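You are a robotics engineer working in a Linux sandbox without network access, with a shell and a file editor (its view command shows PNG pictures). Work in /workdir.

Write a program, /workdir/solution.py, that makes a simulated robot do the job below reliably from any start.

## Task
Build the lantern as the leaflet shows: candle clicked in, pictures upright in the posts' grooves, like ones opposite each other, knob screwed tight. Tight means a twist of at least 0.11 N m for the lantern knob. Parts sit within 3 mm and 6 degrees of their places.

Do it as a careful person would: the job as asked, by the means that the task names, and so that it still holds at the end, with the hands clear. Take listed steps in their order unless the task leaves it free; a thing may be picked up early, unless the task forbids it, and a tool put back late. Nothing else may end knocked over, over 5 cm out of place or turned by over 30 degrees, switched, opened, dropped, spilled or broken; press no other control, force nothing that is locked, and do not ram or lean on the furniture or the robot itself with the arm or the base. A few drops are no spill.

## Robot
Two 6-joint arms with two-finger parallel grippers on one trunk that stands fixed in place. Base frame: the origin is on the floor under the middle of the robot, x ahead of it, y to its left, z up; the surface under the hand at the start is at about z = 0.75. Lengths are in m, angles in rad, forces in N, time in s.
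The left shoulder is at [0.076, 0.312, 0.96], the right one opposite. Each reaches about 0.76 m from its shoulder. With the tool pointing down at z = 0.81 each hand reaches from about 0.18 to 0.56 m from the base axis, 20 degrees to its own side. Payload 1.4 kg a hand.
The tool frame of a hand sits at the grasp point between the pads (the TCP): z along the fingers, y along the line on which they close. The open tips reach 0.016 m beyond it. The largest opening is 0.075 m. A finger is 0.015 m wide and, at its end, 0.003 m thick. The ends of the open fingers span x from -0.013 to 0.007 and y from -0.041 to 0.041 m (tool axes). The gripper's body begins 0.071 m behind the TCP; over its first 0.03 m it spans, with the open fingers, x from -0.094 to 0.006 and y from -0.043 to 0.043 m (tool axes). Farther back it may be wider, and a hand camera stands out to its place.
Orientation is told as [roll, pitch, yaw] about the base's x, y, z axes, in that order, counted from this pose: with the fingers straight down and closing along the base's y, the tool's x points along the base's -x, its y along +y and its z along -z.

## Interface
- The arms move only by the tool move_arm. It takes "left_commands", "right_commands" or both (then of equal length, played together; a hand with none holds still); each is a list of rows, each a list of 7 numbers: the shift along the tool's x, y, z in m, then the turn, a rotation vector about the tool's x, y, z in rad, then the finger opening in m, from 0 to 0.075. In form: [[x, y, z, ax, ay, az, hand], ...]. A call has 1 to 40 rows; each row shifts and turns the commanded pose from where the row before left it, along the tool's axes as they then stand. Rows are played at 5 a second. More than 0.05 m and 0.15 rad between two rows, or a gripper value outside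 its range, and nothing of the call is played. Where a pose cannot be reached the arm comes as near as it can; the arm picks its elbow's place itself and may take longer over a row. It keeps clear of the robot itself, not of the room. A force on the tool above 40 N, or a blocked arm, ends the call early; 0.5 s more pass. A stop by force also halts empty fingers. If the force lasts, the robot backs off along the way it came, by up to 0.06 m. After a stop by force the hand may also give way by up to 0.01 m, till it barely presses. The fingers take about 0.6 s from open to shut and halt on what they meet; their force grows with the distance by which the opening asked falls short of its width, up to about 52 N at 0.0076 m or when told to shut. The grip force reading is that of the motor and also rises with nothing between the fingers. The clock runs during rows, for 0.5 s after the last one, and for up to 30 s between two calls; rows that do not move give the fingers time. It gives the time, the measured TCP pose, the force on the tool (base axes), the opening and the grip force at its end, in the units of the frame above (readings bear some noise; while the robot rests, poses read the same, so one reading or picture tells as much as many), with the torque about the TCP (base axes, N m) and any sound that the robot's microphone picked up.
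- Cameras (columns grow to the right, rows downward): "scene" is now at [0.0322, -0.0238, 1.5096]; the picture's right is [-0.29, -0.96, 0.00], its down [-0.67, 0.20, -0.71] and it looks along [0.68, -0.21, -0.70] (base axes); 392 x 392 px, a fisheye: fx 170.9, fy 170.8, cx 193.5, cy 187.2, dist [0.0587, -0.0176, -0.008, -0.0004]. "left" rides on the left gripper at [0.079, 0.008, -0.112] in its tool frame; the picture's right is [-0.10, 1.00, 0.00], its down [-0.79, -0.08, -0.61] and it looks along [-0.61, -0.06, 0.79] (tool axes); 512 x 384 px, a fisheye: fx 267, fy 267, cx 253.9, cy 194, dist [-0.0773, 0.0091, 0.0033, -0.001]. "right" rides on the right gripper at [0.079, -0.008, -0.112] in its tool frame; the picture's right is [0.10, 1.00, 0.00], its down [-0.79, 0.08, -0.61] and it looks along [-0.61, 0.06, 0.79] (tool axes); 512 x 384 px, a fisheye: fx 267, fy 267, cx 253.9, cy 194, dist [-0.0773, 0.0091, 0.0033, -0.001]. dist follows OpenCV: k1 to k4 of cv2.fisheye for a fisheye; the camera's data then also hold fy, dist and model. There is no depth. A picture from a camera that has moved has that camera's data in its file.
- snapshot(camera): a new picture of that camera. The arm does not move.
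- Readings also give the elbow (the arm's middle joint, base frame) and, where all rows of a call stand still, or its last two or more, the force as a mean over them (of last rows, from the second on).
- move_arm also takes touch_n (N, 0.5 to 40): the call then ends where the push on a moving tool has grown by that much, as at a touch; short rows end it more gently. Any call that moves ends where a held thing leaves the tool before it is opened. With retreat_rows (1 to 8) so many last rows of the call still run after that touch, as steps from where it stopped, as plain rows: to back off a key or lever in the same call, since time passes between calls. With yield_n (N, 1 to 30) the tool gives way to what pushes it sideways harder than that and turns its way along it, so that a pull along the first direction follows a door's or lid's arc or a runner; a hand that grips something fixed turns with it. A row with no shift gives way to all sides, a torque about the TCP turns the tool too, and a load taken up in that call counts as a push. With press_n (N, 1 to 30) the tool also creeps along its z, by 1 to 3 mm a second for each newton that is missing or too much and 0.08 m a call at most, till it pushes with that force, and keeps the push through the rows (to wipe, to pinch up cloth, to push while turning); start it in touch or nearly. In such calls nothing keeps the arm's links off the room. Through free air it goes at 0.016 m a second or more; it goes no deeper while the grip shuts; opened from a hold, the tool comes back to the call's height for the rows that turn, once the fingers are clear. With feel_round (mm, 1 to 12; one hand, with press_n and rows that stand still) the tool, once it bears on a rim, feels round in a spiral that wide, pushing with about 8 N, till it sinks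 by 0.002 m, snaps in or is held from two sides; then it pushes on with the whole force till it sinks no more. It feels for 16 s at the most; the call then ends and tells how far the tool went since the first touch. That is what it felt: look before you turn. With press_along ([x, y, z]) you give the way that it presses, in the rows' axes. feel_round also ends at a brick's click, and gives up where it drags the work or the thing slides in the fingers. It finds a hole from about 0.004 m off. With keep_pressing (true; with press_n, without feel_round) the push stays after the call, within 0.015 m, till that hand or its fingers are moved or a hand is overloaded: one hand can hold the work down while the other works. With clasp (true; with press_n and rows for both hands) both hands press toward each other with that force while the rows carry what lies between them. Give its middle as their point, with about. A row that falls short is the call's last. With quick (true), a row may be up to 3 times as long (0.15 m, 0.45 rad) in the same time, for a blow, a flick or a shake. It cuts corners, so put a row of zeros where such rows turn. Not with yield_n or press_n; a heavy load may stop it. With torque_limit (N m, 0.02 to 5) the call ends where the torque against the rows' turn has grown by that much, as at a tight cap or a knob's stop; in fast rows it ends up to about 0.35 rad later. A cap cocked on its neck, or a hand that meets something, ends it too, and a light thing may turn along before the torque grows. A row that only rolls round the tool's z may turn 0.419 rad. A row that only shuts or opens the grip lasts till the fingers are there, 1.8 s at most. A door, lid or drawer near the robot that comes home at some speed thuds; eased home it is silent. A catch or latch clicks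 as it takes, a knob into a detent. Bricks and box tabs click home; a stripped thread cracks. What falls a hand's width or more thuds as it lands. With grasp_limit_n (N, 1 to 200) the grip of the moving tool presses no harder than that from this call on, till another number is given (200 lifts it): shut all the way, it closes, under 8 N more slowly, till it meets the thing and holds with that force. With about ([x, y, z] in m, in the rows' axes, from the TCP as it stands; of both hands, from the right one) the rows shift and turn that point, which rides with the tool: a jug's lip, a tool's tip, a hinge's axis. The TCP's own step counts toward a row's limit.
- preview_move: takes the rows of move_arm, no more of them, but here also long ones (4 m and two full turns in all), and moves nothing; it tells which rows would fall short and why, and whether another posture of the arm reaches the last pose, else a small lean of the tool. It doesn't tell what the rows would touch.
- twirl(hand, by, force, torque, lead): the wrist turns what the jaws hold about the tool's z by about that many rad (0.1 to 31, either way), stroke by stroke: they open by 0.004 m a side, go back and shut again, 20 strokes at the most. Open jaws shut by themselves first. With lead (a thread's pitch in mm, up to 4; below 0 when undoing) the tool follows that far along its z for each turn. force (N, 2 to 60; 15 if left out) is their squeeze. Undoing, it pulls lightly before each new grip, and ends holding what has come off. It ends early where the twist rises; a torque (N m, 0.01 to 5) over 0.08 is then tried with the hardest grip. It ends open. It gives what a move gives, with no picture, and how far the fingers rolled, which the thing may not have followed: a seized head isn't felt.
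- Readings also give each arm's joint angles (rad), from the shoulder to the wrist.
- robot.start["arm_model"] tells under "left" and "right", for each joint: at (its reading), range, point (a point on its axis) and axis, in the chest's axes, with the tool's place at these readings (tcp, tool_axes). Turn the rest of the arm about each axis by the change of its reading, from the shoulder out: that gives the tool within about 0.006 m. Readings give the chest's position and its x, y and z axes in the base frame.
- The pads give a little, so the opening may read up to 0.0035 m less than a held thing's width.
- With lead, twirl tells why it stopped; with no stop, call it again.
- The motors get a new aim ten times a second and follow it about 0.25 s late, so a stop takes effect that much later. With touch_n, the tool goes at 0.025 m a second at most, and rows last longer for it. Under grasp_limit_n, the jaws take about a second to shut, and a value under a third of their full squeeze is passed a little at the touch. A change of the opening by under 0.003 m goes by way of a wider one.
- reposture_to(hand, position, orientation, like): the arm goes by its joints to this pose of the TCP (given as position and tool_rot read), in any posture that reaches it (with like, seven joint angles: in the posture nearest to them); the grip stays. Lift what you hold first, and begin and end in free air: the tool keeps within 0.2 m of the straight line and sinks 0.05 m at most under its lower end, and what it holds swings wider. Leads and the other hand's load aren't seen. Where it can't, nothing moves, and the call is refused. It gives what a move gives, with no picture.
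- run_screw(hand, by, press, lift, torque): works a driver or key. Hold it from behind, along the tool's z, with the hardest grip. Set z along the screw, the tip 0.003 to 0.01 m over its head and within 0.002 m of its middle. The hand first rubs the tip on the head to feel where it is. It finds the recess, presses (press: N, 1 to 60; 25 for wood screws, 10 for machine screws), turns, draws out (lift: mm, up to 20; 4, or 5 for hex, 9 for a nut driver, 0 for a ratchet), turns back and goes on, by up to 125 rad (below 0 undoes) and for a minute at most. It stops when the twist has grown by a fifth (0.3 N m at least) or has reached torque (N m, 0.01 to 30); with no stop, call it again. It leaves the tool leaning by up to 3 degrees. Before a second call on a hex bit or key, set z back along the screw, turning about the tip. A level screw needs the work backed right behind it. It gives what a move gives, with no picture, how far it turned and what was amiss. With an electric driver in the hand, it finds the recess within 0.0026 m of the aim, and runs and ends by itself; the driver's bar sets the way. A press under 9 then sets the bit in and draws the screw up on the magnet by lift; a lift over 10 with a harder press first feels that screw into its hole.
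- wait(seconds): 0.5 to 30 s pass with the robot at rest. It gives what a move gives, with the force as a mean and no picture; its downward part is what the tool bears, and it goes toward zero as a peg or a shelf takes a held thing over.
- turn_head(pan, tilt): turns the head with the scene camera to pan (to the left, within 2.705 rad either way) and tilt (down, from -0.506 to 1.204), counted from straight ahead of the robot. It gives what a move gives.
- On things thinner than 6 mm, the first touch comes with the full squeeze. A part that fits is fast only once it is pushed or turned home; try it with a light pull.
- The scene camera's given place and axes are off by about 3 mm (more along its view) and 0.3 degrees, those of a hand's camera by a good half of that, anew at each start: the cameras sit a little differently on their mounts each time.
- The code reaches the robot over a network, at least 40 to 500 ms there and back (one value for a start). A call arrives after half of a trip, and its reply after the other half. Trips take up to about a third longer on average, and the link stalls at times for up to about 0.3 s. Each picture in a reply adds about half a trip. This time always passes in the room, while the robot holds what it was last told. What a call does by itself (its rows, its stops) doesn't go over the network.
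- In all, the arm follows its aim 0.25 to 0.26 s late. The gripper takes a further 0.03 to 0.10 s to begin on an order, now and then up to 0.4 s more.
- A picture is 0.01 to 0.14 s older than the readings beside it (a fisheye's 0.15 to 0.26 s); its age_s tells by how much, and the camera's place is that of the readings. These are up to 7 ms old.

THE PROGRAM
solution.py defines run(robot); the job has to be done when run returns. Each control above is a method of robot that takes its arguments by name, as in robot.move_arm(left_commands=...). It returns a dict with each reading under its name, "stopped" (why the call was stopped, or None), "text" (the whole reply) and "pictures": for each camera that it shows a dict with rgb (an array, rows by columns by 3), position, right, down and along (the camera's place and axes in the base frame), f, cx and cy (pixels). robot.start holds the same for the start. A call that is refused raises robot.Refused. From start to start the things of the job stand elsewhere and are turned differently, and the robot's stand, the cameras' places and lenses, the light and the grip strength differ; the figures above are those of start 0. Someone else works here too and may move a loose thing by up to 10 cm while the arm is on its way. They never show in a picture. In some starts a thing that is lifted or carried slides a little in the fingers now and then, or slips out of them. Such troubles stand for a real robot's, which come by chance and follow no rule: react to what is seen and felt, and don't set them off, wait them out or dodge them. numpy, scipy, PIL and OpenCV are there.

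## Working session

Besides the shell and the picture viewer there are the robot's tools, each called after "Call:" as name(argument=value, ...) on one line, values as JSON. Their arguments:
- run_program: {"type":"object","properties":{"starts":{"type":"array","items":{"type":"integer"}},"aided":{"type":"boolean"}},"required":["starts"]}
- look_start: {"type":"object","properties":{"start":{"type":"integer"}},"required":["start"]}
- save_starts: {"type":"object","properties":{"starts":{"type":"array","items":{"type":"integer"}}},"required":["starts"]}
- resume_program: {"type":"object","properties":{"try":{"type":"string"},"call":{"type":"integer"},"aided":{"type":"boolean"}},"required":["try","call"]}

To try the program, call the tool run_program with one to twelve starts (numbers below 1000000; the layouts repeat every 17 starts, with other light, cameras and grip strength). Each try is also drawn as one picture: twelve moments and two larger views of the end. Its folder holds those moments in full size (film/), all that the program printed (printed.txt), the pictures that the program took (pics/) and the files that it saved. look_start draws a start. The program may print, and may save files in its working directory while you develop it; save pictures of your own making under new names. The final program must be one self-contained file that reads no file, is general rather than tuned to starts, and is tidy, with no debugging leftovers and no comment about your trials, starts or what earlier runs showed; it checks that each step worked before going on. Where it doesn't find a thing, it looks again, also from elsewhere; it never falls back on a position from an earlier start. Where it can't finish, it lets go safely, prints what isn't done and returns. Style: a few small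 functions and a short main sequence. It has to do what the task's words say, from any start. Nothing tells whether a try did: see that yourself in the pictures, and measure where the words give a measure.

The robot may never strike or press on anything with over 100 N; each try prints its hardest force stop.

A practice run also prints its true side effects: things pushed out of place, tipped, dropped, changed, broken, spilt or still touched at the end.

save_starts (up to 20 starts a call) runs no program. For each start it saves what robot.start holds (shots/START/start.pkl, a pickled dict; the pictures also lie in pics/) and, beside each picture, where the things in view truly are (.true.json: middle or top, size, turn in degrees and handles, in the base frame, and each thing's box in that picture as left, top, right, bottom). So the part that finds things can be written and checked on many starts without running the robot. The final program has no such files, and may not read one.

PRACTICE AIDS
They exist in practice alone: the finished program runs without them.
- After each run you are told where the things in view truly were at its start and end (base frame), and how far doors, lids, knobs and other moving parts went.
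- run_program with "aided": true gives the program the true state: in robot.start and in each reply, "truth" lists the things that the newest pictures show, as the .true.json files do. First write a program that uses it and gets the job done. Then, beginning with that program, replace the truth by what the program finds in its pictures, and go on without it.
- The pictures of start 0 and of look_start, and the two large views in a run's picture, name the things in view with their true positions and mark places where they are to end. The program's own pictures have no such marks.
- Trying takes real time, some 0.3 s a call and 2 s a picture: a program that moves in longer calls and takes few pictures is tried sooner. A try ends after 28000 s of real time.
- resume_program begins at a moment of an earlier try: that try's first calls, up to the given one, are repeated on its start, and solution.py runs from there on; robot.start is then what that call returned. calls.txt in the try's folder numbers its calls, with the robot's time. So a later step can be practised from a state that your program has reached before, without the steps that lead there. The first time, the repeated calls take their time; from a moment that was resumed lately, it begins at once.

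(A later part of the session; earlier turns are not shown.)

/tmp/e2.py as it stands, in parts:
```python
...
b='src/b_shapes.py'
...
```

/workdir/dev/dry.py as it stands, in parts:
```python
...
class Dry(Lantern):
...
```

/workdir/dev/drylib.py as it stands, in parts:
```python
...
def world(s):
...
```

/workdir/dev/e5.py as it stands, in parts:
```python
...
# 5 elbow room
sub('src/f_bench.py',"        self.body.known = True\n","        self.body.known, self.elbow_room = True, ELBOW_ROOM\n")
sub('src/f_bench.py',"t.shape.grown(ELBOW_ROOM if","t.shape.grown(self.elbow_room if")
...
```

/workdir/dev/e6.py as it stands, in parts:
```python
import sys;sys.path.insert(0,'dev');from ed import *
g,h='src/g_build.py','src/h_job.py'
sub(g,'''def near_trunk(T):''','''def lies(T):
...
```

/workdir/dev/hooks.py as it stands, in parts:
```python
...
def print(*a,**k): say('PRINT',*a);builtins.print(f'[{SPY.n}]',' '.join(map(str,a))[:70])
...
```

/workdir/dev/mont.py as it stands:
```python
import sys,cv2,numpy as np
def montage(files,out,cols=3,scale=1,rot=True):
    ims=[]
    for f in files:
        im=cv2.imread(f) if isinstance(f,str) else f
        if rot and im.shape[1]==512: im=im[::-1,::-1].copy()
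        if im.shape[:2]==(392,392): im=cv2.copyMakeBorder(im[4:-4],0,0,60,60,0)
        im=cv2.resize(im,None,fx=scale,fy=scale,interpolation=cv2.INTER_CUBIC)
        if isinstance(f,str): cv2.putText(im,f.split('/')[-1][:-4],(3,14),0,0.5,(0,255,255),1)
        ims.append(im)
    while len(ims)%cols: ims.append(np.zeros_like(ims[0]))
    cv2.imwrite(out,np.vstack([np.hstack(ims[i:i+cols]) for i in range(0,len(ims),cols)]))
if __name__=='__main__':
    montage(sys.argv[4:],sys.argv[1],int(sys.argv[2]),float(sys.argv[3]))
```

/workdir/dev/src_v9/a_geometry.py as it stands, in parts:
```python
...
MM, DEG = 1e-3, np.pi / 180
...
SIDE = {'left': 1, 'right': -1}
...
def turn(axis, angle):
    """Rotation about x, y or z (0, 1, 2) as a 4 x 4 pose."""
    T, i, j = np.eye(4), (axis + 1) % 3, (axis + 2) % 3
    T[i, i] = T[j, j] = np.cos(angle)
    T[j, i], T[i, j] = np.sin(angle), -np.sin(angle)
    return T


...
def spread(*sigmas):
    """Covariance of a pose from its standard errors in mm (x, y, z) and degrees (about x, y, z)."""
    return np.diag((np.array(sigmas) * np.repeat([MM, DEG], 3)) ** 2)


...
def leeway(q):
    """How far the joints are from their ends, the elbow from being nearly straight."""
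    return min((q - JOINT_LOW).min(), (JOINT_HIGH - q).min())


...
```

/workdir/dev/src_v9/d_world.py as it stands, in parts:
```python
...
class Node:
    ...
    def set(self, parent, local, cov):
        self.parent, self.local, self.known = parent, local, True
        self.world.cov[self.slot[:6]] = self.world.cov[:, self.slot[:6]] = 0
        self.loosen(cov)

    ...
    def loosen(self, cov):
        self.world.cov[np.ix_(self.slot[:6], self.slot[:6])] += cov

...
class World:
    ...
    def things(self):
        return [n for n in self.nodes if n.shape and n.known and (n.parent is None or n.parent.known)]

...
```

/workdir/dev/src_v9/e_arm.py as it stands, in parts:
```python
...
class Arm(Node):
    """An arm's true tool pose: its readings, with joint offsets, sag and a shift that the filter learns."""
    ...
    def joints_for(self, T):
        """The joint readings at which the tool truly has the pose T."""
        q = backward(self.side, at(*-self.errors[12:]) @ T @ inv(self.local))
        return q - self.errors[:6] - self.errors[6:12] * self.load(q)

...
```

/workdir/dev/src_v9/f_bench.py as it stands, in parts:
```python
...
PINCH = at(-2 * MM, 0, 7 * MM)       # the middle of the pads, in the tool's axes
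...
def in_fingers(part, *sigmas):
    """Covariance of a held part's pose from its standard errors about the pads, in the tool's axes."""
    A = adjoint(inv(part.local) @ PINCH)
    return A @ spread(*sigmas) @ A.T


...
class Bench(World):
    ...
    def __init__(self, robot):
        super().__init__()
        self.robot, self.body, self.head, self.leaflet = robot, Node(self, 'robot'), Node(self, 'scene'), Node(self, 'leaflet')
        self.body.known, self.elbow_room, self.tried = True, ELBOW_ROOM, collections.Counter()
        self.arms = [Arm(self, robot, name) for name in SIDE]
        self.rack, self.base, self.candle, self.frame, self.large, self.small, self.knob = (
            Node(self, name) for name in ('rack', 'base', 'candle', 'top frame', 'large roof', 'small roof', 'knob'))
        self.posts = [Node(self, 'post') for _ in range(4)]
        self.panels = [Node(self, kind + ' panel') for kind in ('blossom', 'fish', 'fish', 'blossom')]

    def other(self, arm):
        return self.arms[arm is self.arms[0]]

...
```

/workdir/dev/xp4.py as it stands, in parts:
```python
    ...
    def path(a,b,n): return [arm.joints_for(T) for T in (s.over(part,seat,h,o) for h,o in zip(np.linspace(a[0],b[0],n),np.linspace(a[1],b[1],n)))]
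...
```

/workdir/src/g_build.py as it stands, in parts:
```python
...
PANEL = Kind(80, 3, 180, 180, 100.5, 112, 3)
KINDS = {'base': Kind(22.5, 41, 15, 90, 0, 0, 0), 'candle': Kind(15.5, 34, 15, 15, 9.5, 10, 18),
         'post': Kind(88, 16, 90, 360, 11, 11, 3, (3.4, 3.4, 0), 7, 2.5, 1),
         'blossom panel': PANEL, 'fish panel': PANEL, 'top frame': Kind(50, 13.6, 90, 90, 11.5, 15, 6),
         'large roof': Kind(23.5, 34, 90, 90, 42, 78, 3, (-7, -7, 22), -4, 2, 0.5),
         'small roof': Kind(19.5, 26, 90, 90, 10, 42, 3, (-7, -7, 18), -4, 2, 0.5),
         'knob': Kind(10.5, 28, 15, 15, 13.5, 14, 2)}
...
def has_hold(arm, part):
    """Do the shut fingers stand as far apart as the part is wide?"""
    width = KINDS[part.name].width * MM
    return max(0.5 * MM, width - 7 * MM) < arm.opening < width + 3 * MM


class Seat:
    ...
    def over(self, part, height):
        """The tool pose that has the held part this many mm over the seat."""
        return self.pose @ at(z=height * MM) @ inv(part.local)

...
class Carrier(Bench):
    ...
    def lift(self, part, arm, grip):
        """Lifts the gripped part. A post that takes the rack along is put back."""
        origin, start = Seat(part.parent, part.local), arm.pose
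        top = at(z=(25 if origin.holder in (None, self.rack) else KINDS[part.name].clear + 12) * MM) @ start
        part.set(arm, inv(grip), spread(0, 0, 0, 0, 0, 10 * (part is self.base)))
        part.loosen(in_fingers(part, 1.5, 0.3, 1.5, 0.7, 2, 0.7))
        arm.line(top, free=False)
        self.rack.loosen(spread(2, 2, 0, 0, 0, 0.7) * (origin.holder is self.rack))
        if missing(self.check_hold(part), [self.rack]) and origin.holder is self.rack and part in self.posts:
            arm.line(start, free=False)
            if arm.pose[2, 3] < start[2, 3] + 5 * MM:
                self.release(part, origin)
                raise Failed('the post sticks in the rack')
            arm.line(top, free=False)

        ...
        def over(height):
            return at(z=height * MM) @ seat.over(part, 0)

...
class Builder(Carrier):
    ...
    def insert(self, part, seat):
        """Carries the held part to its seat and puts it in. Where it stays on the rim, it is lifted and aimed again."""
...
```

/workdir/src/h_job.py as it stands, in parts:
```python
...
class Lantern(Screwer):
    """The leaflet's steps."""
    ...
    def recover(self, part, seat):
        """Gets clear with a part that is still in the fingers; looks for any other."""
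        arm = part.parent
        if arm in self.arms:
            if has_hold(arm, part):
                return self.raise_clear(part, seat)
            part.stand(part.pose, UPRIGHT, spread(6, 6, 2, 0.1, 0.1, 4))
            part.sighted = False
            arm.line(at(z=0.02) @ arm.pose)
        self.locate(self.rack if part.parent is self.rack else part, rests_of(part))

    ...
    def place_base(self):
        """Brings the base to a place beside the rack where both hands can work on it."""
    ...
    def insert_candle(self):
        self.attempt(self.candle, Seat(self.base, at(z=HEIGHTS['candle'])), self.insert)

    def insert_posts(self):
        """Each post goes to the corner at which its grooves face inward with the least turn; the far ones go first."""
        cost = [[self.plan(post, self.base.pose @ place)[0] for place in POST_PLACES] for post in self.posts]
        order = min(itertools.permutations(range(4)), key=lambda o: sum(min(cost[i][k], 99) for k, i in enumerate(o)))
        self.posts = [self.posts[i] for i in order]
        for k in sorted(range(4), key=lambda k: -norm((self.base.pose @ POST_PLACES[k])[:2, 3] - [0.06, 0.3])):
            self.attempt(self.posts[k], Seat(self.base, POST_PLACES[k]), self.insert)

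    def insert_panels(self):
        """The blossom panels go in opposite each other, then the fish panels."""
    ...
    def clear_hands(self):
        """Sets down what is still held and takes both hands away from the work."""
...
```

Call:
run_program(starts=[110,124,125,126,128,129,130,132,133,134,135,136])

```text
start 110: the program ran to its end; ended at 1844 s after 1034 calls; force stops 0; side effects: none; picture: runs/037_start110/film.png
truly, at the start (base frame, m): lantern base middle [0.445, -0.001, 0.765], turned -85.0 degrees; lantern post middle [0.435, 0.144, 0.819], turned -93.0 degrees; lantern post middle [0.487, 0.142, 0.819], turned 87.0 degrees; lantern post middle [0.539, 0.139, 0.819], turned -3.0 degrees; lantern post middle [0.59, 0.137, 0.819], turned 177.0 degrees; blossom panel middle [0.439, 0.269, 0.806], turned -93.0 degrees; fish panel middle [0.491, 0.267, 0.806], turned -93.0 degrees; blossom panel middle [0.595, 0.262, 0.806], turned -93.0 degrees; fish panel middle [0.543, 0.264, 0.806], turned -93.0 degrees; top frame middle [0.441, -0.185, 0.798], turned -92.0 degrees; large roof middle [0.602, -0.197, 0.772], turned -92.0 degrees; small roof middle [0.598, -0.347, 0.769], turned -92.0 degrees; plastic candle middle [0.597, 0.05, 0.776], turned 145.0 degrees; lantern knob middle [0.477, -0.37, 0.773], turned -148.0 degrees; red plug middle [0.43, -0.518, 0.756], turned 90.0 degrees; yellow plug middle [0.472, -0.533, 0.756], turned 90.0 degrees
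truly, at the end (base frame, m): lantern base middle [0.412, 0.012, 0.765], turned -81.0 degrees; lantern post middle [0.374, -0.04, 0.822], turned 9.0 degrees; lantern post middle [0.359, 0.05, 0.822], turned -81.0 degrees; blossom panel middle [0.367, 0.005, 0.822], turned -81.0 degrees; top frame middle [0.412, 0.012, 0.917], turned -81.0 degrees; large roof middle [0.412, 0.013, 0.903], turned -81.0 degrees; small roof middle [0.412, 0.013, 0.936], turned -81.0 degrees; lantern knob middle [0.412, 0.012, 0.97], turned -82.0 degrees; red plug middle [0.43, -0.518, 0.756], turned 90.0 degrees; yellow plug middle [0.472, -0.533, 0.756], turned 90.0 degrees; blue plug middle [0.514, -0.503, 0.756], turned 90.0 degrees
truly, parts that move: slide switch slides from 0 (shut) to 14 (open) mm: 0 at the start, 0 to 0 on the way, 0 at the end
The knob is tight at a twist of 0.42 N m.
The lantern is built.

start 124: the program ran to its end; ended at 1239 s after 706 calls; force stops 0; side effects: nl panel2 is still touched; picture: runs/037_start124/film.png
truly, at the start (base frame, m): lantern base middle [0.343, -0.16, 0.765], turned 33.0 degrees; lantern post middle [0.284, -0.005, 0.819], turned -93.0 degrees; lantern post middle [0.336, -0.008, 0.819], turned 87.0 degrees; lantern post middle [0.388, -0.011, 0.819], turned -3.0 degrees; lantern post middle [0.44, -0.014, 0.819], turned 177.0 degrees; blossom panel middle [0.289, 0.119, 0.806], turned -93.0 degrees; fish panel middle [0.341, 0.117, 0.806], turned -93.0 degrees; blossom panel middle [0.444, 0.111, 0.806], turned -93.0 degrees; fish panel middle [0.392, 0.114, 0.806], turned -93.0 degrees; top frame middle [0.293, -0.36, 0.798], turned -90.0 degrees; large roof middle [0.454, -0.367, 0.772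], turned -90.0 degrees; small roof middle [0.455, -0.517, 0.769], turned -90.0 degrees; plastic candle middle [0.489, -0.004, 0.782], turned -130.0 degrees; lantern knob middle [0.581, -0.496, 0.769], turned -134.0 degrees; lantern parts rack middle [0.388, 0.074, 0.76], turned -93.0 degrees; lantern parts tray middle [0.381, -0.428, 0.755], turned -90.0 degrees
truly, at the end (base frame, m): lantern base middle [0.28, -0.135, 0.765], turned 70.0 degrees; lantern post middle [0.253, -0.076, 0.822], turned -110.0 degrees; lantern post middle [0.339, -0.107, 0.822], turned 160.0 degrees; lantern post middle [0.22, -0.162, 0.822], turned -19.0 degrees; lantern post middle [0.307, -0.194, 0.822], turned 70.0 degrees; blossom panel middle [0.237, -0.118, 0.822], turned -111.0 degrees; fish panel middle [0.34, 0.117, 0.806], turned -93.0 degrees; blossom panel middle [0.192, 0.545, 0.953], turned 57.0 degrees; fish panel middle [0.392, 0.114, 0.806], turned -93.0 degrees; top frame middle [0.293, -0.36, 0.798], turned -90.0 degrees; large roof middle [0.454, -0.367, 0.772], turned -90.0 degrees; small roof middle [0.455, -0.517, 0.769], turned -90.0 degrees; plastic candle middle [0.28, -0.135, 0.798], turned -108.0 degrees; lantern knob middle [0.581, -0.496, 0.769], turned -134.0 degrees; red plug middle [0.28, -0.668, 0.756], turned 90.0 degrees; yellow plug middle [0.322, -0.683, 0.756], turned 90.0 degrees
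truly, parts that move: slide switch slides from 0 (shut) to 14 (open) mm: 0 at the start, 0 to 0 on the way, 0 at the end
the right arm finds no clear way
the right arm finds no clear way
the left arm was stopped: out of reach
the left arm does not reach far enough
the left arm does not reach far enough
the left arm does not reach far enough
the left arm does not reach far enough
the left arm does not reach far enough
Stopped, as the blossom panel is not in its place. Not done: insert panels, put on top, screw knob

start 125: the program ran to its end; ended at 1510 s after 756 calls; force stops 0; side effects: none; picture: runs/037_start125/film.png
truly, at the start (base frame, m): lantern base middle [0.6, -0.096, 0.765], turned -167.0 degrees; lantern post middle [0.402, 0.054, 0.819], turned -93.0 degrees; lantern post middle [0.454, 0.052, 0.819], turned 87.0 degrees; lantern post middle [0.505, 0.049, 0.819], turned -3.0 degrees; lantern post middle [0.557, 0.047, 0.819], turned 177.0 degrees; blossom panel middle [0.406, 0.179, 0.806], turned -93.0 degrees; fish panel middle [0.458, 0.177, 0.806], turned -93.0 degrees; blossom panel middle [0.562, 0.172, 0.806], turned -93.0 degrees; fish panel middle [0.51, 0.174, 0.806], turned -93.0 degrees; top frame middle [0.409, -0.303, 0.798], turned -89.0 degrees; large roof middle [0.57, -0.308, 0.772], turned -89.0 degrees; small roof middle [0.573, -0.458, 0.769], turned -89.0 degrees; plastic candle middle [0.405, -0.155, 0.776], turned -17.0 degrees; lantern knob middle [0.386, -0.456, 0.773], turned 26.0 degrees; lantern parts tray middle [0.497, -0.37, 0.755], turned -89.0 degrees; lantern parts rack middle [0.506, 0.134, 0.76], turned -93.0 degrees
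truly, at the end (base frame, m): lantern base middle [0.355, -0.062, 0.765], turned 180.0 degrees; lantern post middle [0.401, -0.017, 0.822], turned 179.0 degrees; lantern post middle [0.308, -0.107, 0.822], turned -1.0 degrees; lantern post middle [0.309, -0.015, 0.822], turned -90.0 degrees; blossom panel middle [0.309, -0.061, 0.822], turned -91.0 degrees; fish panel middle [0.355, -0.016, 0.822], turned -1.0 degrees; top frame middle [0.355, -0.062, 0.917], turned -91.0 degrees; large roof middle [0.354, -0.062, 0.903], turned -91.0 degrees; small roof middle [0.354, -0.062, 0.936], turned -91.0 degrees; lantern knob middle [0.355, -0.062, 0.97], turned 129.0 degrees; red plug middle [0.38, -0.618, 0.756], turned 90.0 degrees; yellow plug middle [0.422, -0.633, 0.756], turned 90.0 degrees; blue plug middle [0.464, -0.603, 0.756], turned 90.0 degrees; lantern parts tray middle [0.497, -0.37, 0.755], turned -89.0 degrees
The knob is tight at a twist of 0.29 N m.
The lantern is built.

start 126: the program ran to its end; ended at 1409 s after 691 calls; force stops 0; side effects: none; picture: runs/037_start126/film.png
truly, at the start (base frame, m): lantern base middle [0.337, -0.053, 0.765], turned -95.0 degrees; lantern post middle [0.345, 0.085, 0.819], turned -90.0 degrees; lantern post middle [0.397, 0.085, 0.819], turned 90.0 degrees; lantern post middle [0.449, 0.085, 0.819], turned 0.0 degrees; lantern post middle [0.501, 0.085, 0.819], turned -180.0 degrees; blossom panel middle [0.343, 0.21, 0.806], turned -90.0 degrees; fish panel middle [0.395, 0.21, 0.806], turned -90.0 degrees; blossom panel middle [0.499, 0.21, 0.806], turned -90.0 degrees; fish panel middle [0.447, 0.21, 0.806], turned -90.0 degrees; top frame middle [0.363, -0.262, 0.798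], turned -90.0 degrees; large roof middle [0.515, -0.09, 0.768], turned -164.0 degrees; small roof middle [0.524, -0.42, 0.769], turned -90.0 degrees; plastic candle middle [0.288, 0.067, 0.779], turned -101.0 degrees; lantern knob middle [0.724, -0.374, 0.769], turned 138.0 degrees; lantern parts rack middle [0.445, 0.17, 0.76], turned -90.0 degrees; lantern parts tray middle [0.45, -0.33, 0.755], turned -90.0 degrees
truly, at the end (base frame, m): lantern base middle [0.31, -0.051, 0.765], turned -91.0 degrees; lantern post middle [0.357, -0.006, 0.822], turned 179.0 degrees; lantern post middle [0.264, -0.096, 0.822], turned -1.0 degrees; lantern post middle [0.265, -0.004, 0.822], turned -91.0 degrees; blossom panel middle [0.264, -0.05, 0.822], turned -91.0 degrees; fish panel middle [0.311, -0.005, 0.822], turned -1.0 degrees; top frame middle [0.31, -0.051, 0.917], turned -91.0 degrees; large roof middle [0.31, -0.051, 0.903], turned 89.0 degrees; small roof middle [0.31, -0.051, 0.936], turned -91.0 degrees; lantern knob middle [0.31, -0.051, 0.97], turned -130.0 degrees; red plug middle [0.33, -0.568, 0.756], turned 90.0 degrees; yellow plug middle [0.372, -0.583, 0.756], turned 90.0 degrees; blue plug middle [0.414, -0.553, 0.756], turned 90.0 degrees; lantern parts tray middle [0.45, -0.33, 0.755], turned -90.0 degrees
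The knob is tight at a twist of 0.47 N m.
The lantern is built.

start 128: the program ran to its end; ended at 1502 s after 816 calls; force stops 0; side effects: none; picture: runs/037_start128/film.png
truly, at the start (base frame, m): lantern base middle [0.561, -0.014, 0.765], turned 38.0 degrees; lantern post middle [0.395, 0.135, 0.819], turned -90.0 degrees; lantern post middle [0.447, 0.135, 0.819], turned 90.0 degrees; lantern post middle [0.499, 0.135, 0.819], turned 0.0 degrees; lantern post middle [0.551, 0.135, 0.819], turned -180.0 degrees; blossom panel middle [0.393, 0.26, 0.806], turned -90.0 degrees; fish panel middle [0.445, 0.26, 0.806], turned -90.0 degrees; blossom panel middle [0.549, 0.26, 0.806], turned -90.0 degrees; fish panel middle [0.497, 0.26, 0.806], turned -90.0 degrees; top frame middle [0.37, 0.01, 0.794], turned -30.0 degrees; large roof middle [0.574, -0.22, 0.772], turned -90.0 degrees; small roof middle [0.574, -0.37, 0.769], turned -90.0 degrees; plastic candle middle [0.311, 0.249, 0.776], turned -149.0 degrees; lantern knob middle [0.373, -0.169, 0.773], turned 128.0 degrees; red plug middle [0.38, -0.518, 0.756], turned 90.0 degrees; yellow plug middle [0.422, -0.533, 0.756], turned 90.0 degrees
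truly, at the end (base frame, m): lantern base middle [0.36, -0.015, 0.765], turned 89.0 degrees; lantern post middle [0.407, 0.03, 0.822], turned 179.0 degrees; lantern post middle [0.313, -0.06, 0.822], turned 0.0 degrees; lantern post middle [0.315, 0.032, 0.822], turned -91.0 degrees; blossom panel middle [0.314, -0.015, 0.822], turned -91.0 degrees; fish panel middle [0.36, 0.031, 0.822], turned -1.0 degrees; top frame middle [0.36, -0.015, 0.917], turned -91.0 degrees; large roof middle [0.36, -0.015, 0.903], turned -91.0 degrees; small roof middle [0.36, -0.015, 0.936], turned -91.0 degrees; lantern knob middle [0.36, -0.015, 0.97], turned -165.0 degrees; red plug middle [0.38, -0.518, 0.756], turned 90.0 degrees; yellow plug middle [0.422, -0.533, 0.756], turned 90.0 degrees; blue plug middle [0.464, -0.503, 0.756], turned 90.0 degrees
truly, parts that move: slide switch slides from 0 (shut) to 14 (open) mm: 0 at the start, 0 to 0 on the way, 0 at the end
The knob is tight at a twist of 0.34 N m.
The lantern is built.

start 129: the program ran to its end; ended at 1971 s after 861 calls; force stops 0; side effects: none; picture: runs/037_start129/film.png
truly, at the start (base frame, m): lantern base middle [0.601, -0.004, 0.765], turned 78.0 degrees; lantern post middle [0.41, 0.149, 0.819], turned -88.0 degrees; lantern post middle [0.462, 0.151, 0.819], turned 92.0 degrees; lantern post middle [0.514, 0.153, 0.819], turned 2.0 degrees; lantern post middle [0.566, 0.155, 0.819], turned -178.0 degrees; blossom panel middle [0.403, 0.274, 0.806], turned -88.0 degrees; fish panel middle [0.455, 0.276, 0.806], turned -88.0 degrees; blossom panel middle [0.559, 0.28, 0.806], turned -88.0 degrees; fish panel middle [0.507, 0.278, 0.806], turned -88.0 degrees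; top frame middle [0.397, -0.223, 0.798], turned 92.0 degrees; large roof middle [0.564, -0.197, 0.772], turned -86.0 degrees; small roof middle [0.574, -0.347, 0.769], turned -86.0 degrees; plastic candle middle [0.324, 0.239, 0.776], turned 25.0 degrees; lantern knob middle [0.47, 0.025, 0.769], turned -30.0 degrees; lantern parts tray middle [0.494, -0.262, 0.755], turned -86.0 degrees; lantern parts rack middle [0.506, 0.238, 0.76], turned -88.0 degrees
truly, at the end (base frame, m): lantern base middle [0.363, 0.015, 0.765], turned -1.0 degrees; blossom panel middle [0.317, 0.016, 0.822], turned -92.0 degrees; large roof middle [0.364, 0.015, 0.903], turned -2.0 degrees; small roof middle [0.364, 0.015, 0.936], turned -2.0 degrees; lantern knob middle [0.363, 0.015, 0.97], turned -97.0 degrees; red plug middle [0.38, -0.518, 0.756], turned 90.0 degrees; yellow plug middle [0.422, -0.533, 0.756], turned 90.0 degrees; blue plug middle [0.464, -0.503, 0.756], turned 90.0 degrees
truly, parts that move: slide switch slides from 0 (shut) to 14 (open) mm: 0 at the start, 0 to 0 on the way, 0 at the end
The knob is tight at a twist of 0.46 N m.
The lantern is built.

start 130: the program ran to its end; ended at 1341 s after 745 calls; force stops 0; side effects: none; picture: runs/037_start130/film.png
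truly, at the start (base frame, m): lantern base middle [0.548, 0.008, 0.765], turned -70.0 degrees; lantern post middle [0.404, 0.146, 0.819], turned -91.0 degrees; lantern post middle [0.456, 0.145, 0.819], turned 89.0 degrees; lantern post middle [0.508, 0.144, 0.819], turned -1.0 degrees; lantern post middle [0.56, 0.143, 0.819], turned 179.0 degrees; blossom panel middle [0.405, 0.271, 0.806], turned -91.0 degrees; fish panel middle [0.457, 0.27, 0.806], turned -91.0 degrees; blossom panel middle [0.561, 0.268, 0.806], turned -91.0 degrees; fish panel middle [0.509, 0.269, 0.806], turned -91.0 degrees; top frame middle [0.39, -0.207, 0.798], turned -82.0 degrees; large roof middle [0.55, -0.193, 0.772], turned -82.0 degrees; small roof middle [0.531, -0.344, 0.769], turned -153.0 degrees; plastic candle middle [0.37, 0.244, 0.782], turned -76.0 degrees; lantern knob middle [0.38, -0.405, 0.773], turned -28.0 degrees; lantern parts tray middle [0.485, -0.263, 0.755], turned -82.0 degrees; lantern parts rack middle [0.506, 0.229, 0.76], turned -91.0 degrees
truly, at the end (base frame, m): lantern base middle [0.358, 0.009, 0.765], turned -91.0 degrees; lantern post middle [0.314, 0.056, 0.822], turned -92.0 degrees; lantern post middle [0.311, -0.036, 0.822], turned -1.0 degrees; lantern post middle [0.405, 0.054, 0.822], turned 178.0 degrees; blossom panel middle [0.359, 0.055, 0.822], turned -2.0 degrees; fish panel middle [0.312, 0.01, 0.822], turned -92.0 degrees; top frame middle [0.358, 0.009, 0.917], turned -2.0 degrees; large roof middle [0.359, 0.009, 0.903], turned -1.0 degrees; small roof middle [0.359, 0.009, 0.936], turned -91.0 degrees; lantern knob middle [0.358, 0.009, 0.97], turned 75.0 degrees; red plug middle [0.38, -0.518, 0.756], turned 90.0 degrees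; yellow plug middle [0.422, -0.533, 0.756], turned 90.0 degrees; blue plug middle [0.464, -0.503, 0.756], turned 90.0 degrees
The knob is tight at a twist of 0.37 N m.
The lantern is built.

start 132: the program ran to its end; ended at 1623 s after 835 calls; force stops 0; side effects: none; picture: runs/037_start132/film.png
truly, at the start (base frame, m): lantern base middle [0.403, -0.046, 0.765], turned 116.0 degrees; lantern post middle [0.354, 0.087, 0.819], turned -88.0 degrees; lantern post middle [0.406, 0.089, 0.819], turned 92.0 degrees; lantern post middle [0.458, 0.09, 0.819], turned 2.0 degrees; lantern post middle [0.51, 0.092, 0.819], turned -178.0 degrees; blossom panel middle [0.349, 0.212, 0.806], turned -88.0 degrees; fish panel middle [0.401, 0.214, 0.806], turned -88.0 degrees; blossom panel middle [0.505, 0.217, 0.806], turned -88.0 degrees; fish panel middle [0.453, 0.215, 0.806], turned -88.0 degrees; top frame middle [0.343, -0.274, 0.798], turned -83.0 degrees; large roof middle [0.504, -0.262, 0.772], turned -83.0 degrees; small roof middle [0.522, -0.411, 0.769], turned -83.0 degrees; plastic candle middle [0.559, -0.018, 0.776], turned -64.0 degrees; lantern knob middle [0.367, -0.17, 0.769], turned 18.0 degrees; lantern parts tray middle [0.438, -0.331, 0.755], turned -83.0 degrees; lantern parts rack middle [0.452, 0.175, 0.76], turned -88.0 degrees
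truly, at the end (base frame, m): lantern base middle [0.311, -0.028, 0.765], turned 80.0 degrees; lantern post middle [0.274, 0.026, 0.822], turned -101.0 degrees; lantern post middle [0.258, -0.065, 0.822], turned -10.0 degrees; lantern post middle [0.365, 0.009, 0.822], turned 169.0 degrees; blossom panel middle [0.319, 0.018, 0.822], turned -11.0 degrees; fish panel middle [0.266, -0.02, 0.822], turned -101.0 degrees; top frame middle [0.311, -0.028, 0.917], turned -11.0 degrees; large roof middle [0.311, -0.028, 0.903], turned -11.0 degrees; small roof middle [0.311, -0.028, 0.936], turned -11.0 degrees; lantern knob middle [0.311, -0.028, 0.97], turned 103.0 degrees; red plug middle [0.33, -0.568, 0.756], turned 90.0 degrees; yellow plug middle [0.372, -0.583, 0.756], turned 90.0 degrees; blue plug middle [0.414, -0.553, 0.756], turned 90.0 degrees; lantern parts tray middle [0.437, -0.327, 0.755], turned -83.0 degrees
the candle has not clicked in
The knob is tight at a twist of 0.42 N m.
The lantern is built.

start 133: the program ran to its end; ended at 1393 s after 777 calls; force stops 0; side effects: none; picture: runs/037_start133/film.png
truly, at the start (base frame, m): lantern base middle [0.36, -0.105, 0.765], turned 112.0 degrees; lantern post middle [0.345, 0.035, 0.819], turned -90.0 degrees; lantern post middle [0.397, 0.035, 0.819], turned 90.0 degrees; lantern post middle [0.449, 0.035, 0.819], turned 0.0 degrees; lantern post middle [0.501, 0.035, 0.819], turned -180.0 degrees; blossom panel middle [0.343, 0.16, 0.806], turned -90.0 degrees; fish panel middle [0.395, 0.16, 0.806], turned -90.0 degrees; blossom panel middle [0.499, 0.16, 0.806], turned -90.0 degrees; fish panel middle [0.447, 0.16, 0.806], turned -90.0 degrees; top frame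 middle [0.363, -0.312, 0.798], turned -90.0 degrees; large roof middle [0.524, -0.32, 0.772], turned -90.0 degrees; small roof middle [0.524, -0.47, 0.769], turned -90.0 degrees; plastic candle middle [0.604, 0.061, 0.776], turned 96.0 degrees; lantern knob middle [0.403, -0.427, 0.773], turned 73.0 degrees; lantern parts rack middle [0.445, 0.12, 0.76], turned -90.0 degrees; lantern parts tray middle [0.45, -0.38, 0.755], turned -90.0 degrees
truly, at the end (base frame, m): lantern base middle [0.318, -0.087, 0.765], turned 79.0 degrees; lantern post middle [0.372, -0.051, 0.822], turned 168.0 degrees; lantern post middle [0.264, -0.123, 0.822], turned -11.0 degrees; lantern post middle [0.282, -0.033, 0.822], turned -102.0 degrees; blossom panel middle [0.273, -0.078, 0.822], turned -102.0 degrees; fish panel middle [0.328, -0.042, 0.822], turned -12.0 degrees; top frame middle [0.318, -0.087, 0.917], turned -12.0 degrees; large roof middle [0.319, -0.087, 0.903], turned -12.0 degrees; small roof middle [0.318, -0.087, 0.936], turned -12.0 degrees; lantern knob middle [0.318, -0.087, 0.97], turned 139.0 degrees; red plug middle [0.33, -0.618, 0.756], turned 90.0 degrees; yellow plug middle [0.372, -0.633, 0.756], turned 90.0 degrees; blue plug middle [0.414, -0.603, 0.756], turned 90.0 degrees; lantern parts tray middle [0.45, -0.38, 0.755], turned -90.0 degrees
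The knob is tight at a twist of 0.42 N m.
The lantern is built.

start 134: the program ran to its end; ended at 1750 s after 863 calls; force stops 0; side effects: none; picture: runs/037_start134/film.png
truly, at the start (base frame, m): lantern base middle [0.418, -0.123, 0.765], turned -93.0 degrees; lantern post middle [0.295, 0.035, 0.819], turned -90.0 degrees; lantern post middle [0.347, 0.035, 0.819], turned 90.0 degrees; lantern post middle [0.399, 0.035, 0.819], turned 0.0 degrees; lantern post middle [0.451, 0.035, 0.819], turned -180.0 degrees; blossom panel middle [0.293, 0.16, 0.806], turned -90.0 degrees; fish panel middle [0.345, 0.16, 0.806], turned -90.0 degrees; blossom panel middle [0.449, 0.16, 0.806], turned -90.0 degrees; fish panel middle [0.397, 0.16, 0.806], turned -90.0 degrees; top frame middle [0.32, -0.318, 0.798], turned -89.0 degrees; large roof middle [0.481, -0.323, 0.772], turned -89.0 degrees; small roof middle [0.435, -0.476, 0.769], turned 9.0 degrees; plastic candle middle [0.496, 0.177, 0.782], turned 71.0 degrees; lantern knob middle [0.22, -0.296, 0.769], turned 53.0 degrees; lantern parts rack middle [0.395, 0.12, 0.76], turned -90.0 degrees; lantern parts tray middle [0.408, -0.384, 0.755], turned -89.0 degrees
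truly, at the end (base frame, m): lantern base middle [0.278, -0.094, 0.765], turned -21.0 degrees; lantern post middle [0.252, -0.035, 0.822], turned -111.0 degrees; lantern post middle [0.219, -0.12, 0.822], turned -21.0 degrees; lantern post middle [0.337, -0.068, 0.822], turned 159.0 degrees; blossom panel middle [0.295, -0.051, 0.822], turned -21.0 degrees; fish panel middle [0.235, -0.078, 0.822], turned -112.0 degrees; top frame middle [0.278, -0.094, 0.917], turned -21.0 degrees; large roof middle [0.278, -0.094, 0.903], turned -21.0 degrees; small roof middle [0.278, -0.094, 0.936], turned 68.0 degrees; lantern knob middle [0.278, -0.094, 0.97], turned -170.0 degrees; red plug middle [0.28, -0.618, 0.756], turned 90.0 degrees; yellow plug middle [0.322, -0.633, 0.756], turned 90.0 degrees; blue plug middle [0.364, -0.603, 0.756], turned 90.0 degrees; lantern parts tray middle [0.408, -0.384, 0.755], turned -89.0 degrees
truly, parts that move: slide switch slides from 0 (shut) to 14 (open) mm: 0 at the start, 0 to 0 on the way, 0 at the end
the left arm was stopped: out of reach
the right arm was stopped: out of reach
The knob is tight at a twist of 0.34 N m.
The lantern is built.

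start 135: the program ran to its end; ended at 1415 s after 727 calls; force stops 0; side effects: none; picture: runs/037_start135/film.png
truly, at the start (base frame, m): lantern base middle [0.507, -0.09, 0.765], turned -81.0 degrees; lantern post middle [0.329, 0.049, 0.819], turned -87.0 degrees; lantern post middle [0.381, 0.052, 0.819], turned 93.0 degrees; lantern post middle [0.433, 0.055, 0.819], turned 3.0 degrees; lantern post middle [0.485, 0.057, 0.819], turned -177.0 degrees; blossom panel middle [0.321, 0.174, 0.806], turned -87.0 degrees; fish panel middle [0.373, 0.176, 0.806], turned -87.0 degrees; blossom panel middle [0.477, 0.182, 0.806], turned -87.0 degrees; fish panel middle [0.425, 0.179, 0.806], turned -87.0 degrees; top frame middle [0.347, -0.339, 0.798], turned -85.0 degrees; large roof middle [0.507, -0.292, 0.772], turned -87.0 degrees; small roof middle [0.514, -0.441, 0.769], turned -87.0 degrees; plastic candle middle [0.552, 0.068, 0.782], turned 154.0 degrees; lantern knob middle [0.421, -0.45, 0.773], turned 20.0 degrees; lantern parts tray middle [0.436, -0.355, 0.755], turned -87.0 degrees; lantern parts rack middle [0.425, 0.139, 0.76], turned -87.0 degrees
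truly, at the end (base frame, m): lantern base middle [0.313, -0.07, 0.765], turned -11.0 degrees; lantern post middle [0.277, -0.016, 0.822], turned -101.0 degrees; lantern post middle [0.26, -0.106, 0.822], turned -10.0 degrees; lantern post middle [0.367, -0.033, 0.822], turned 168.0 degrees; blossom panel middle [0.268, -0.061, 0.822], turned -101.0 degrees; fish panel middle [0.322, -0.024, 0.822], turned -11.0 degrees; top frame middle [0.313, -0.07, 0.917], turned -11.0 degrees; large roof middle [0.313, -0.07, 0.903], turned -11.0 degrees; small roof middle [0.313, -0.07, 0.936], turned -11.0 degrees; lantern knob middle [0.313, -0.07, 0.97], turned 138.0 degrees; red plug middle [0.33, -0.618, 0.756], turned 90.0 degrees; yellow plug middle [0.372, -0.633, 0.756], turned 90.0 degrees; blue plug middle [0.414, -0.603, 0.756], turned 90.0 degrees; lantern parts tray middle [0.436, -0.355, 0.755], turned -87.0 degrees
truly, parts that move: slide switch slides from 0 (shut) to 14 (open) mm: 0 at the start, 0 to 0 on the way, 0 at the end
The knob is tight at a twist of 0.41 N m.
The lantern is built.

start 136: the program ran to its end; ended at 1835 s after 802 calls; force stops 0; side effects: none; picture: runs/037_start136/film.png
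truly, at the start (base frame, m): lantern base middle [0.566, -0.003, 0.765], turned 171.0 degrees; lantern post middle [0.445, 0.135, 0.819], turned -90.0 degrees; lantern post middle [0.497, 0.135, 0.819], turned 90.0 degrees; lantern post middle [0.549, 0.135, 0.819], turned 0.0 degrees; lantern post middle [0.601, 0.135, 0.819], turned -180.0 degrees; blossom panel middle [0.443, 0.26, 0.806], turned -90.0 degrees; fish panel middle [0.495, 0.26, 0.806], turned -90.0 degrees; blossom panel middle [0.599, 0.26, 0.806], turned -90.0 degrees; fish panel middle [0.547, 0.26, 0.806], turned -90.0 degrees; top frame middle [0.439, -0.24, 0.798], turned -3.0 degrees; large roof middle [0.611, -0.202, 0.772], turned -94.0 degrees; small roof middle [0.57, -0.336, 0.769], turned -93.0 degrees; plastic candle middle [0.365, 0.174, 0.776], turned -104.0 degrees; lantern knob middle [0.476, -0.389, 0.773], turned 86.0 degrees; lantern parts tray middle [0.533, -0.257, 0.755], turned -94.0 degrees
truly, at the end (base frame, m): lantern base middle [0.413, 0.006, 0.765], turned -171.0 degrees; lantern post middle [0.451, 0.058, 0.822], turned -171.0 degrees; lantern post middle [0.374, -0.046, 0.822], turned 8.0 degrees; lantern post middle [0.36, 0.045, 0.822], turned -81.0 degrees; blossom panel middle [0.367, -0.001, 0.822], turned -82.0 degrees; fish panel middle [0.406, 0.052, 0.822], turned 8.0 degrees; top frame middle [0.413, 0.006, 0.917], turned 8.0 degrees; large roof middle [0.413, 0.006, 0.903], turned -82.0 degrees; small roof middle [0.413, 0.006, 0.936], turned -82.0 degrees; lantern knob middle [0.413, 0.006, 0.97], turned 153.0 degrees; red plug middle [0.43, -0.518, 0.756], turned 90.0 degrees; yellow plug middle [0.472, -0.533, 0.756], turned 90.0 degrees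; blue plug middle [0.514, -0.503, 0.756], turned 90.0 degrees
The knob is tight at a twist of 0.49 N m.
The lantern is built.
```

```bash
cd /workdir; cmp solution.py dev/solution_v9.py && echo same; d=runs/037_start124; cat $d/printed.txt; tail -30 $d/calls.txt | tr '\n' ';'; echo; ls $d/pics/*.png | tail -24 | xargs -n1 basename | tr '\n' ' '; python3 dev/mont.py dev/a.png 4 0.62 $(ls $d/pics/*.png | tail -12)
```

```text
same
the right arm finds no clear way
the right arm finds no clear way
the left arm was stopped: out of reach
the left arm does not reach far enough
the left arm does not reach far enough
the left arm does not reach far enough
the left arm does not reach far enough
the left arm does not reach far enough
Stopped, as the blossom panel is not in its place. Not done: insert panels, put on top, screw knob
677 1184.0 s move_arm;678 1185.8 s move_arm;679 1187.5 s move_arm;680 1187.6 s snapshot;681 1188.2 s snapshot;682 1189.4 s move_arm;683 1190.2 s reposture_to;684 1191.1 s move_arm;685 1192.5 s move_arm;686 1201.6 s move_arm;687 1207.0 s move_arm;688 1207.8 s reposture_to;689 1207.8 s snapshot;690 1209.7 s move_arm;691 1210.4 s reposture_to;692 1210.5 s snapshot;693 1212.3 s move_arm;694 1213.1 s reposture_to;695 1213.2 s snapshot;696 1214.9 s move_arm;697 1215.7 s reposture_to;698 1215.7 s snapshot;699 1217.5 s move_arm;700 1218.2 s reposture_to;701 1218.3 s snapshot;702 1227.3 s move_arm;703 1228.1 s reposture_to;704 1236.7 s move_arm;705 1238.5 s move_arm;706 1239.2 s reposture_to;
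691_left.png 695_right.png 696_left.png 697_right.png 698_left.png 703_right.png 704_left.png 708_right.png 709_left.png 714_right.png 715_left.png 719_right.png 720_left.png 721_right.png 722_left.png 727_right.png 728_left.png 732_right.png 733_left.png 741_right.png 744_right.png 748_right.png 751_right.png 754_right.png 
```

View /workdir/runs/037_start124/film.png

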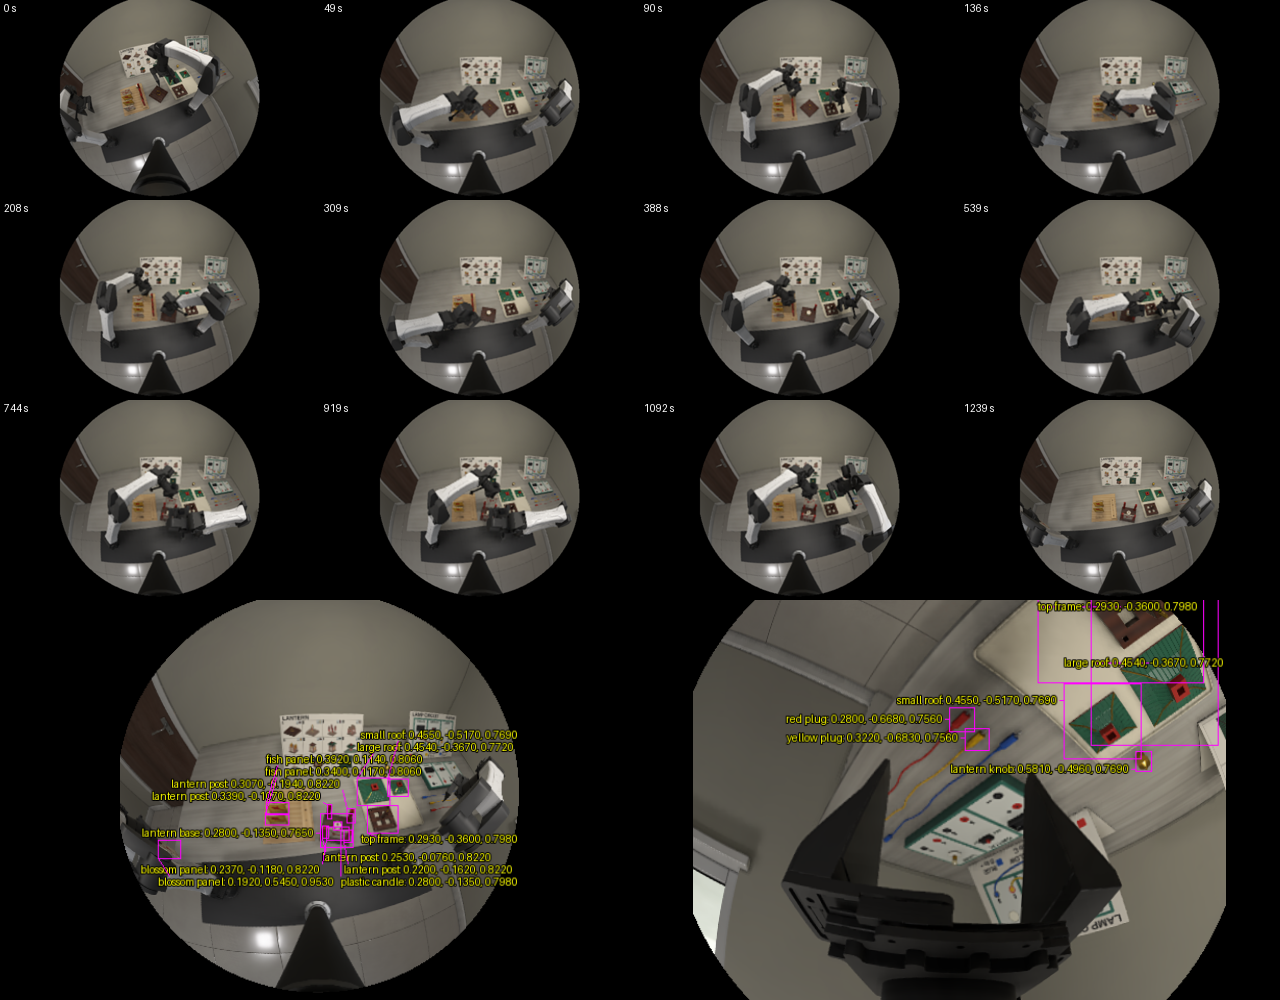

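View /workdir/dev/a.png

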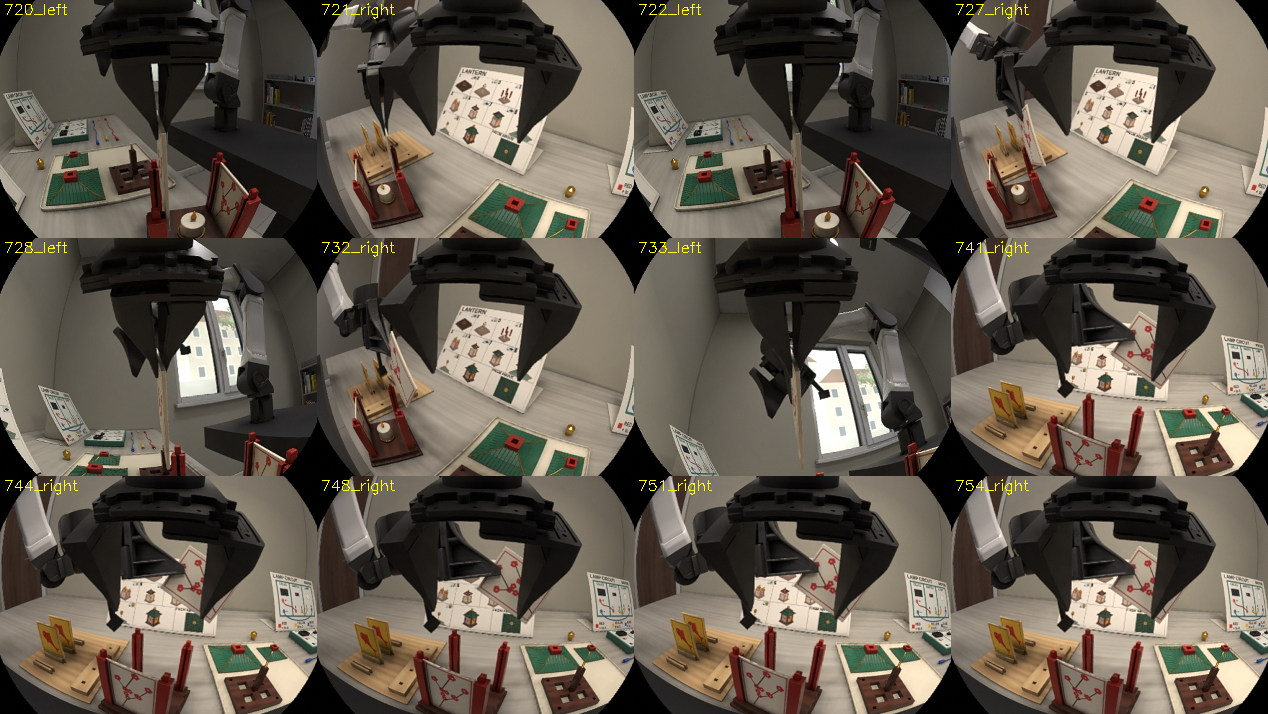

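```bash
cd /workdir; python3 - <<'E'
import sys;sys.path.insert(0,'dev');from ed import *
sub('src/f_bench.py',"        self.arms = [Arm(self, robot, name) for name in SIDE]\n","        self.arms, self.gripped = [Arm(self, robot, name) for name in SIDE], np.eye(4)\n")
sub('src/g_build.py',"        part.set(arm, inv(grip), spread(","        self.gripped = inv(grip)\n        part.set(arm, self.gripped, spread(")
sub('src/h_job.py','''        """Gets clear with a part that is still in the fingers; looks for any other."""
''','''        """Gets clear with a part that is still in the fingers; looks for any other.
        A panel that seems to have turned in them till its seat is out of reach is judged anew, from the way it was gripped."""
''')
sub('src/h_job.py','''            if has_hold(arm, part):
''','''            if has_hold(arm, part):
                if part in self.panels and leeway(arm.joints_for(seat.over(part, PANEL.clear + 12))) < 0:
                    part.set(arm, self.gripped, spread(0, 0, 0, 0, 0, 0))
                    part.loosen(in_fingers(part, 3, 0.3, 3, 0.7, 5, 0.7))
''')
E
cat > dev/l5.py <<'E'
from drylib import *
Dry.recover=Lantern.recover
mode=sys.argv[1];b=world(5);b.place_base();b.insert_candle();b.insert_posts();n=[0];ins=b.insert
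def spoil(p,seat):
    if p is not first[0] and first[0] is not None and (n[0]==0 or mode=='always'):
        n[0]+=1;a=p.parent
        for sign in (1,-1):
            L=PINCH@turn(1,sign*75*DEG)@inv(PINCH)@b.gripped;p.local=L
            if leeway(a.joints_for(seat.over(p,PANEL.clear+12)))<0: break
    first[0]=first[0] or p
    return ins(p,seat)
first=[None];b.insert=spoil;print('\n--',mode)
try: b.insert_panels();print('\npanels in')
except Failed as e: print('\nFAILED',e)
b.clear_hands();print('\nheld at the end:',[t.name for t in b.things() if t.name in KINDS and t.parent in b.arms])
E
export PYTHONPATH=$PYTHONPATH:dev; (timeout 110 python3 -u dev/l5.py once > dev/o0.txt 2>&1 & timeout 110 python3 -u dev/l5.py always > dev/o1.txt 2>&1; wait); cut -c1-260 dev/o0.txt dev/o1.txt; timeout 80 python3 dev/dry.py 3 2>&1 | cut -c1-700
```

```text
 base:r1.2 t20 18>55>[0.28, -0.14] candl:l3.8 t50 -100>-65/28 post:l2.0 t35 -3>-110/34 post:l1.4 t30 -93>-20/31 post:l1.5 t30 -93>-110/34 post:l1.3 t25 -93>-110/34
-- once
 bloss:l1.7 t30 -93>-110/28 bloss:l3.0 t40 -93>-110/28the left arm does not reach far enough
/28 fish :r3.0 t30 87>-20/37 fish :l1.7 t30 -93>-20/28
panels in

held at the end: []
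 base:r1.2 t20 18>55>[0.28, -0.14] candl:l3.8 t50 -100>-65/28 post:l2.0 t35 -3>-110/34 post:l1.4 t30 -93>-20/31 post:l1.5 t30 -93>-110/34 post:l1.3 t25 -93>-110/34
-- always
 bloss:l1.7 t30 -93>-110/28 bloss:l3.0 t40 -93>-110/28the left arm does not reach far enough
/28the left arm does not reach far enough
/28the left arm does not reach far enough
/28the left arm does not reach far enough
/28the left arm does not reach far enough
/28the left arm does not reach far enough

FAILED the blossom panel is not in its place
>[0.47, 0.33]
held at the end: []
3: base:r1.1 t20 19>35>[0.36, -0.07] @ [ 0.36 -0.07] -10 1.0 candl:l1.5 t30 -59>-40/31 post:l1.7 t35 -2>-10/34 post:l1.6 t35 -2>-10/31 post:l1.5 t30 -2>-10/34 post:l1.3 t25 -2>-10/37 bloss:l1.7 t30 -92>-10/28 bloss:l3.1 t35 -92>-10/31 fish :l1.8 t30 -92>-100/31 fish :l2.9 t40 -92>-100/28 top f:r1.3 t25 1>80/31 large:r1.4 t30 1>80/31 small:r1.5 t30 1>80/31 knob:r1.3 t30 -31>50 first 150t30/28The knob is tight at a twist of 0.30 N m.
 then 150t5 [29s 156]
```

```bash
cd /workdir; python3 - <<'E'
import sys,cv2;sys.path.insert(0,'dev');from mont import montage
ims=[]
for s in (110,125,126,128,129,130,132,133,134,135,136):
    import glob
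    im=cv2.imread(sorted(glob.glob(f'runs/037_start{s}/pics/*.png'),key=lambda f:int(f.split('/')[-1].split('_')[0]))[-1])[::-1,::-1].copy()
    cv2.putText(im,str(s),(5,30),0,1,(0,255,255),2);ims.append(im)
montage(ims,'dev/b.png',4,0.6,rot=False)
E
```

```text
(no output)
```

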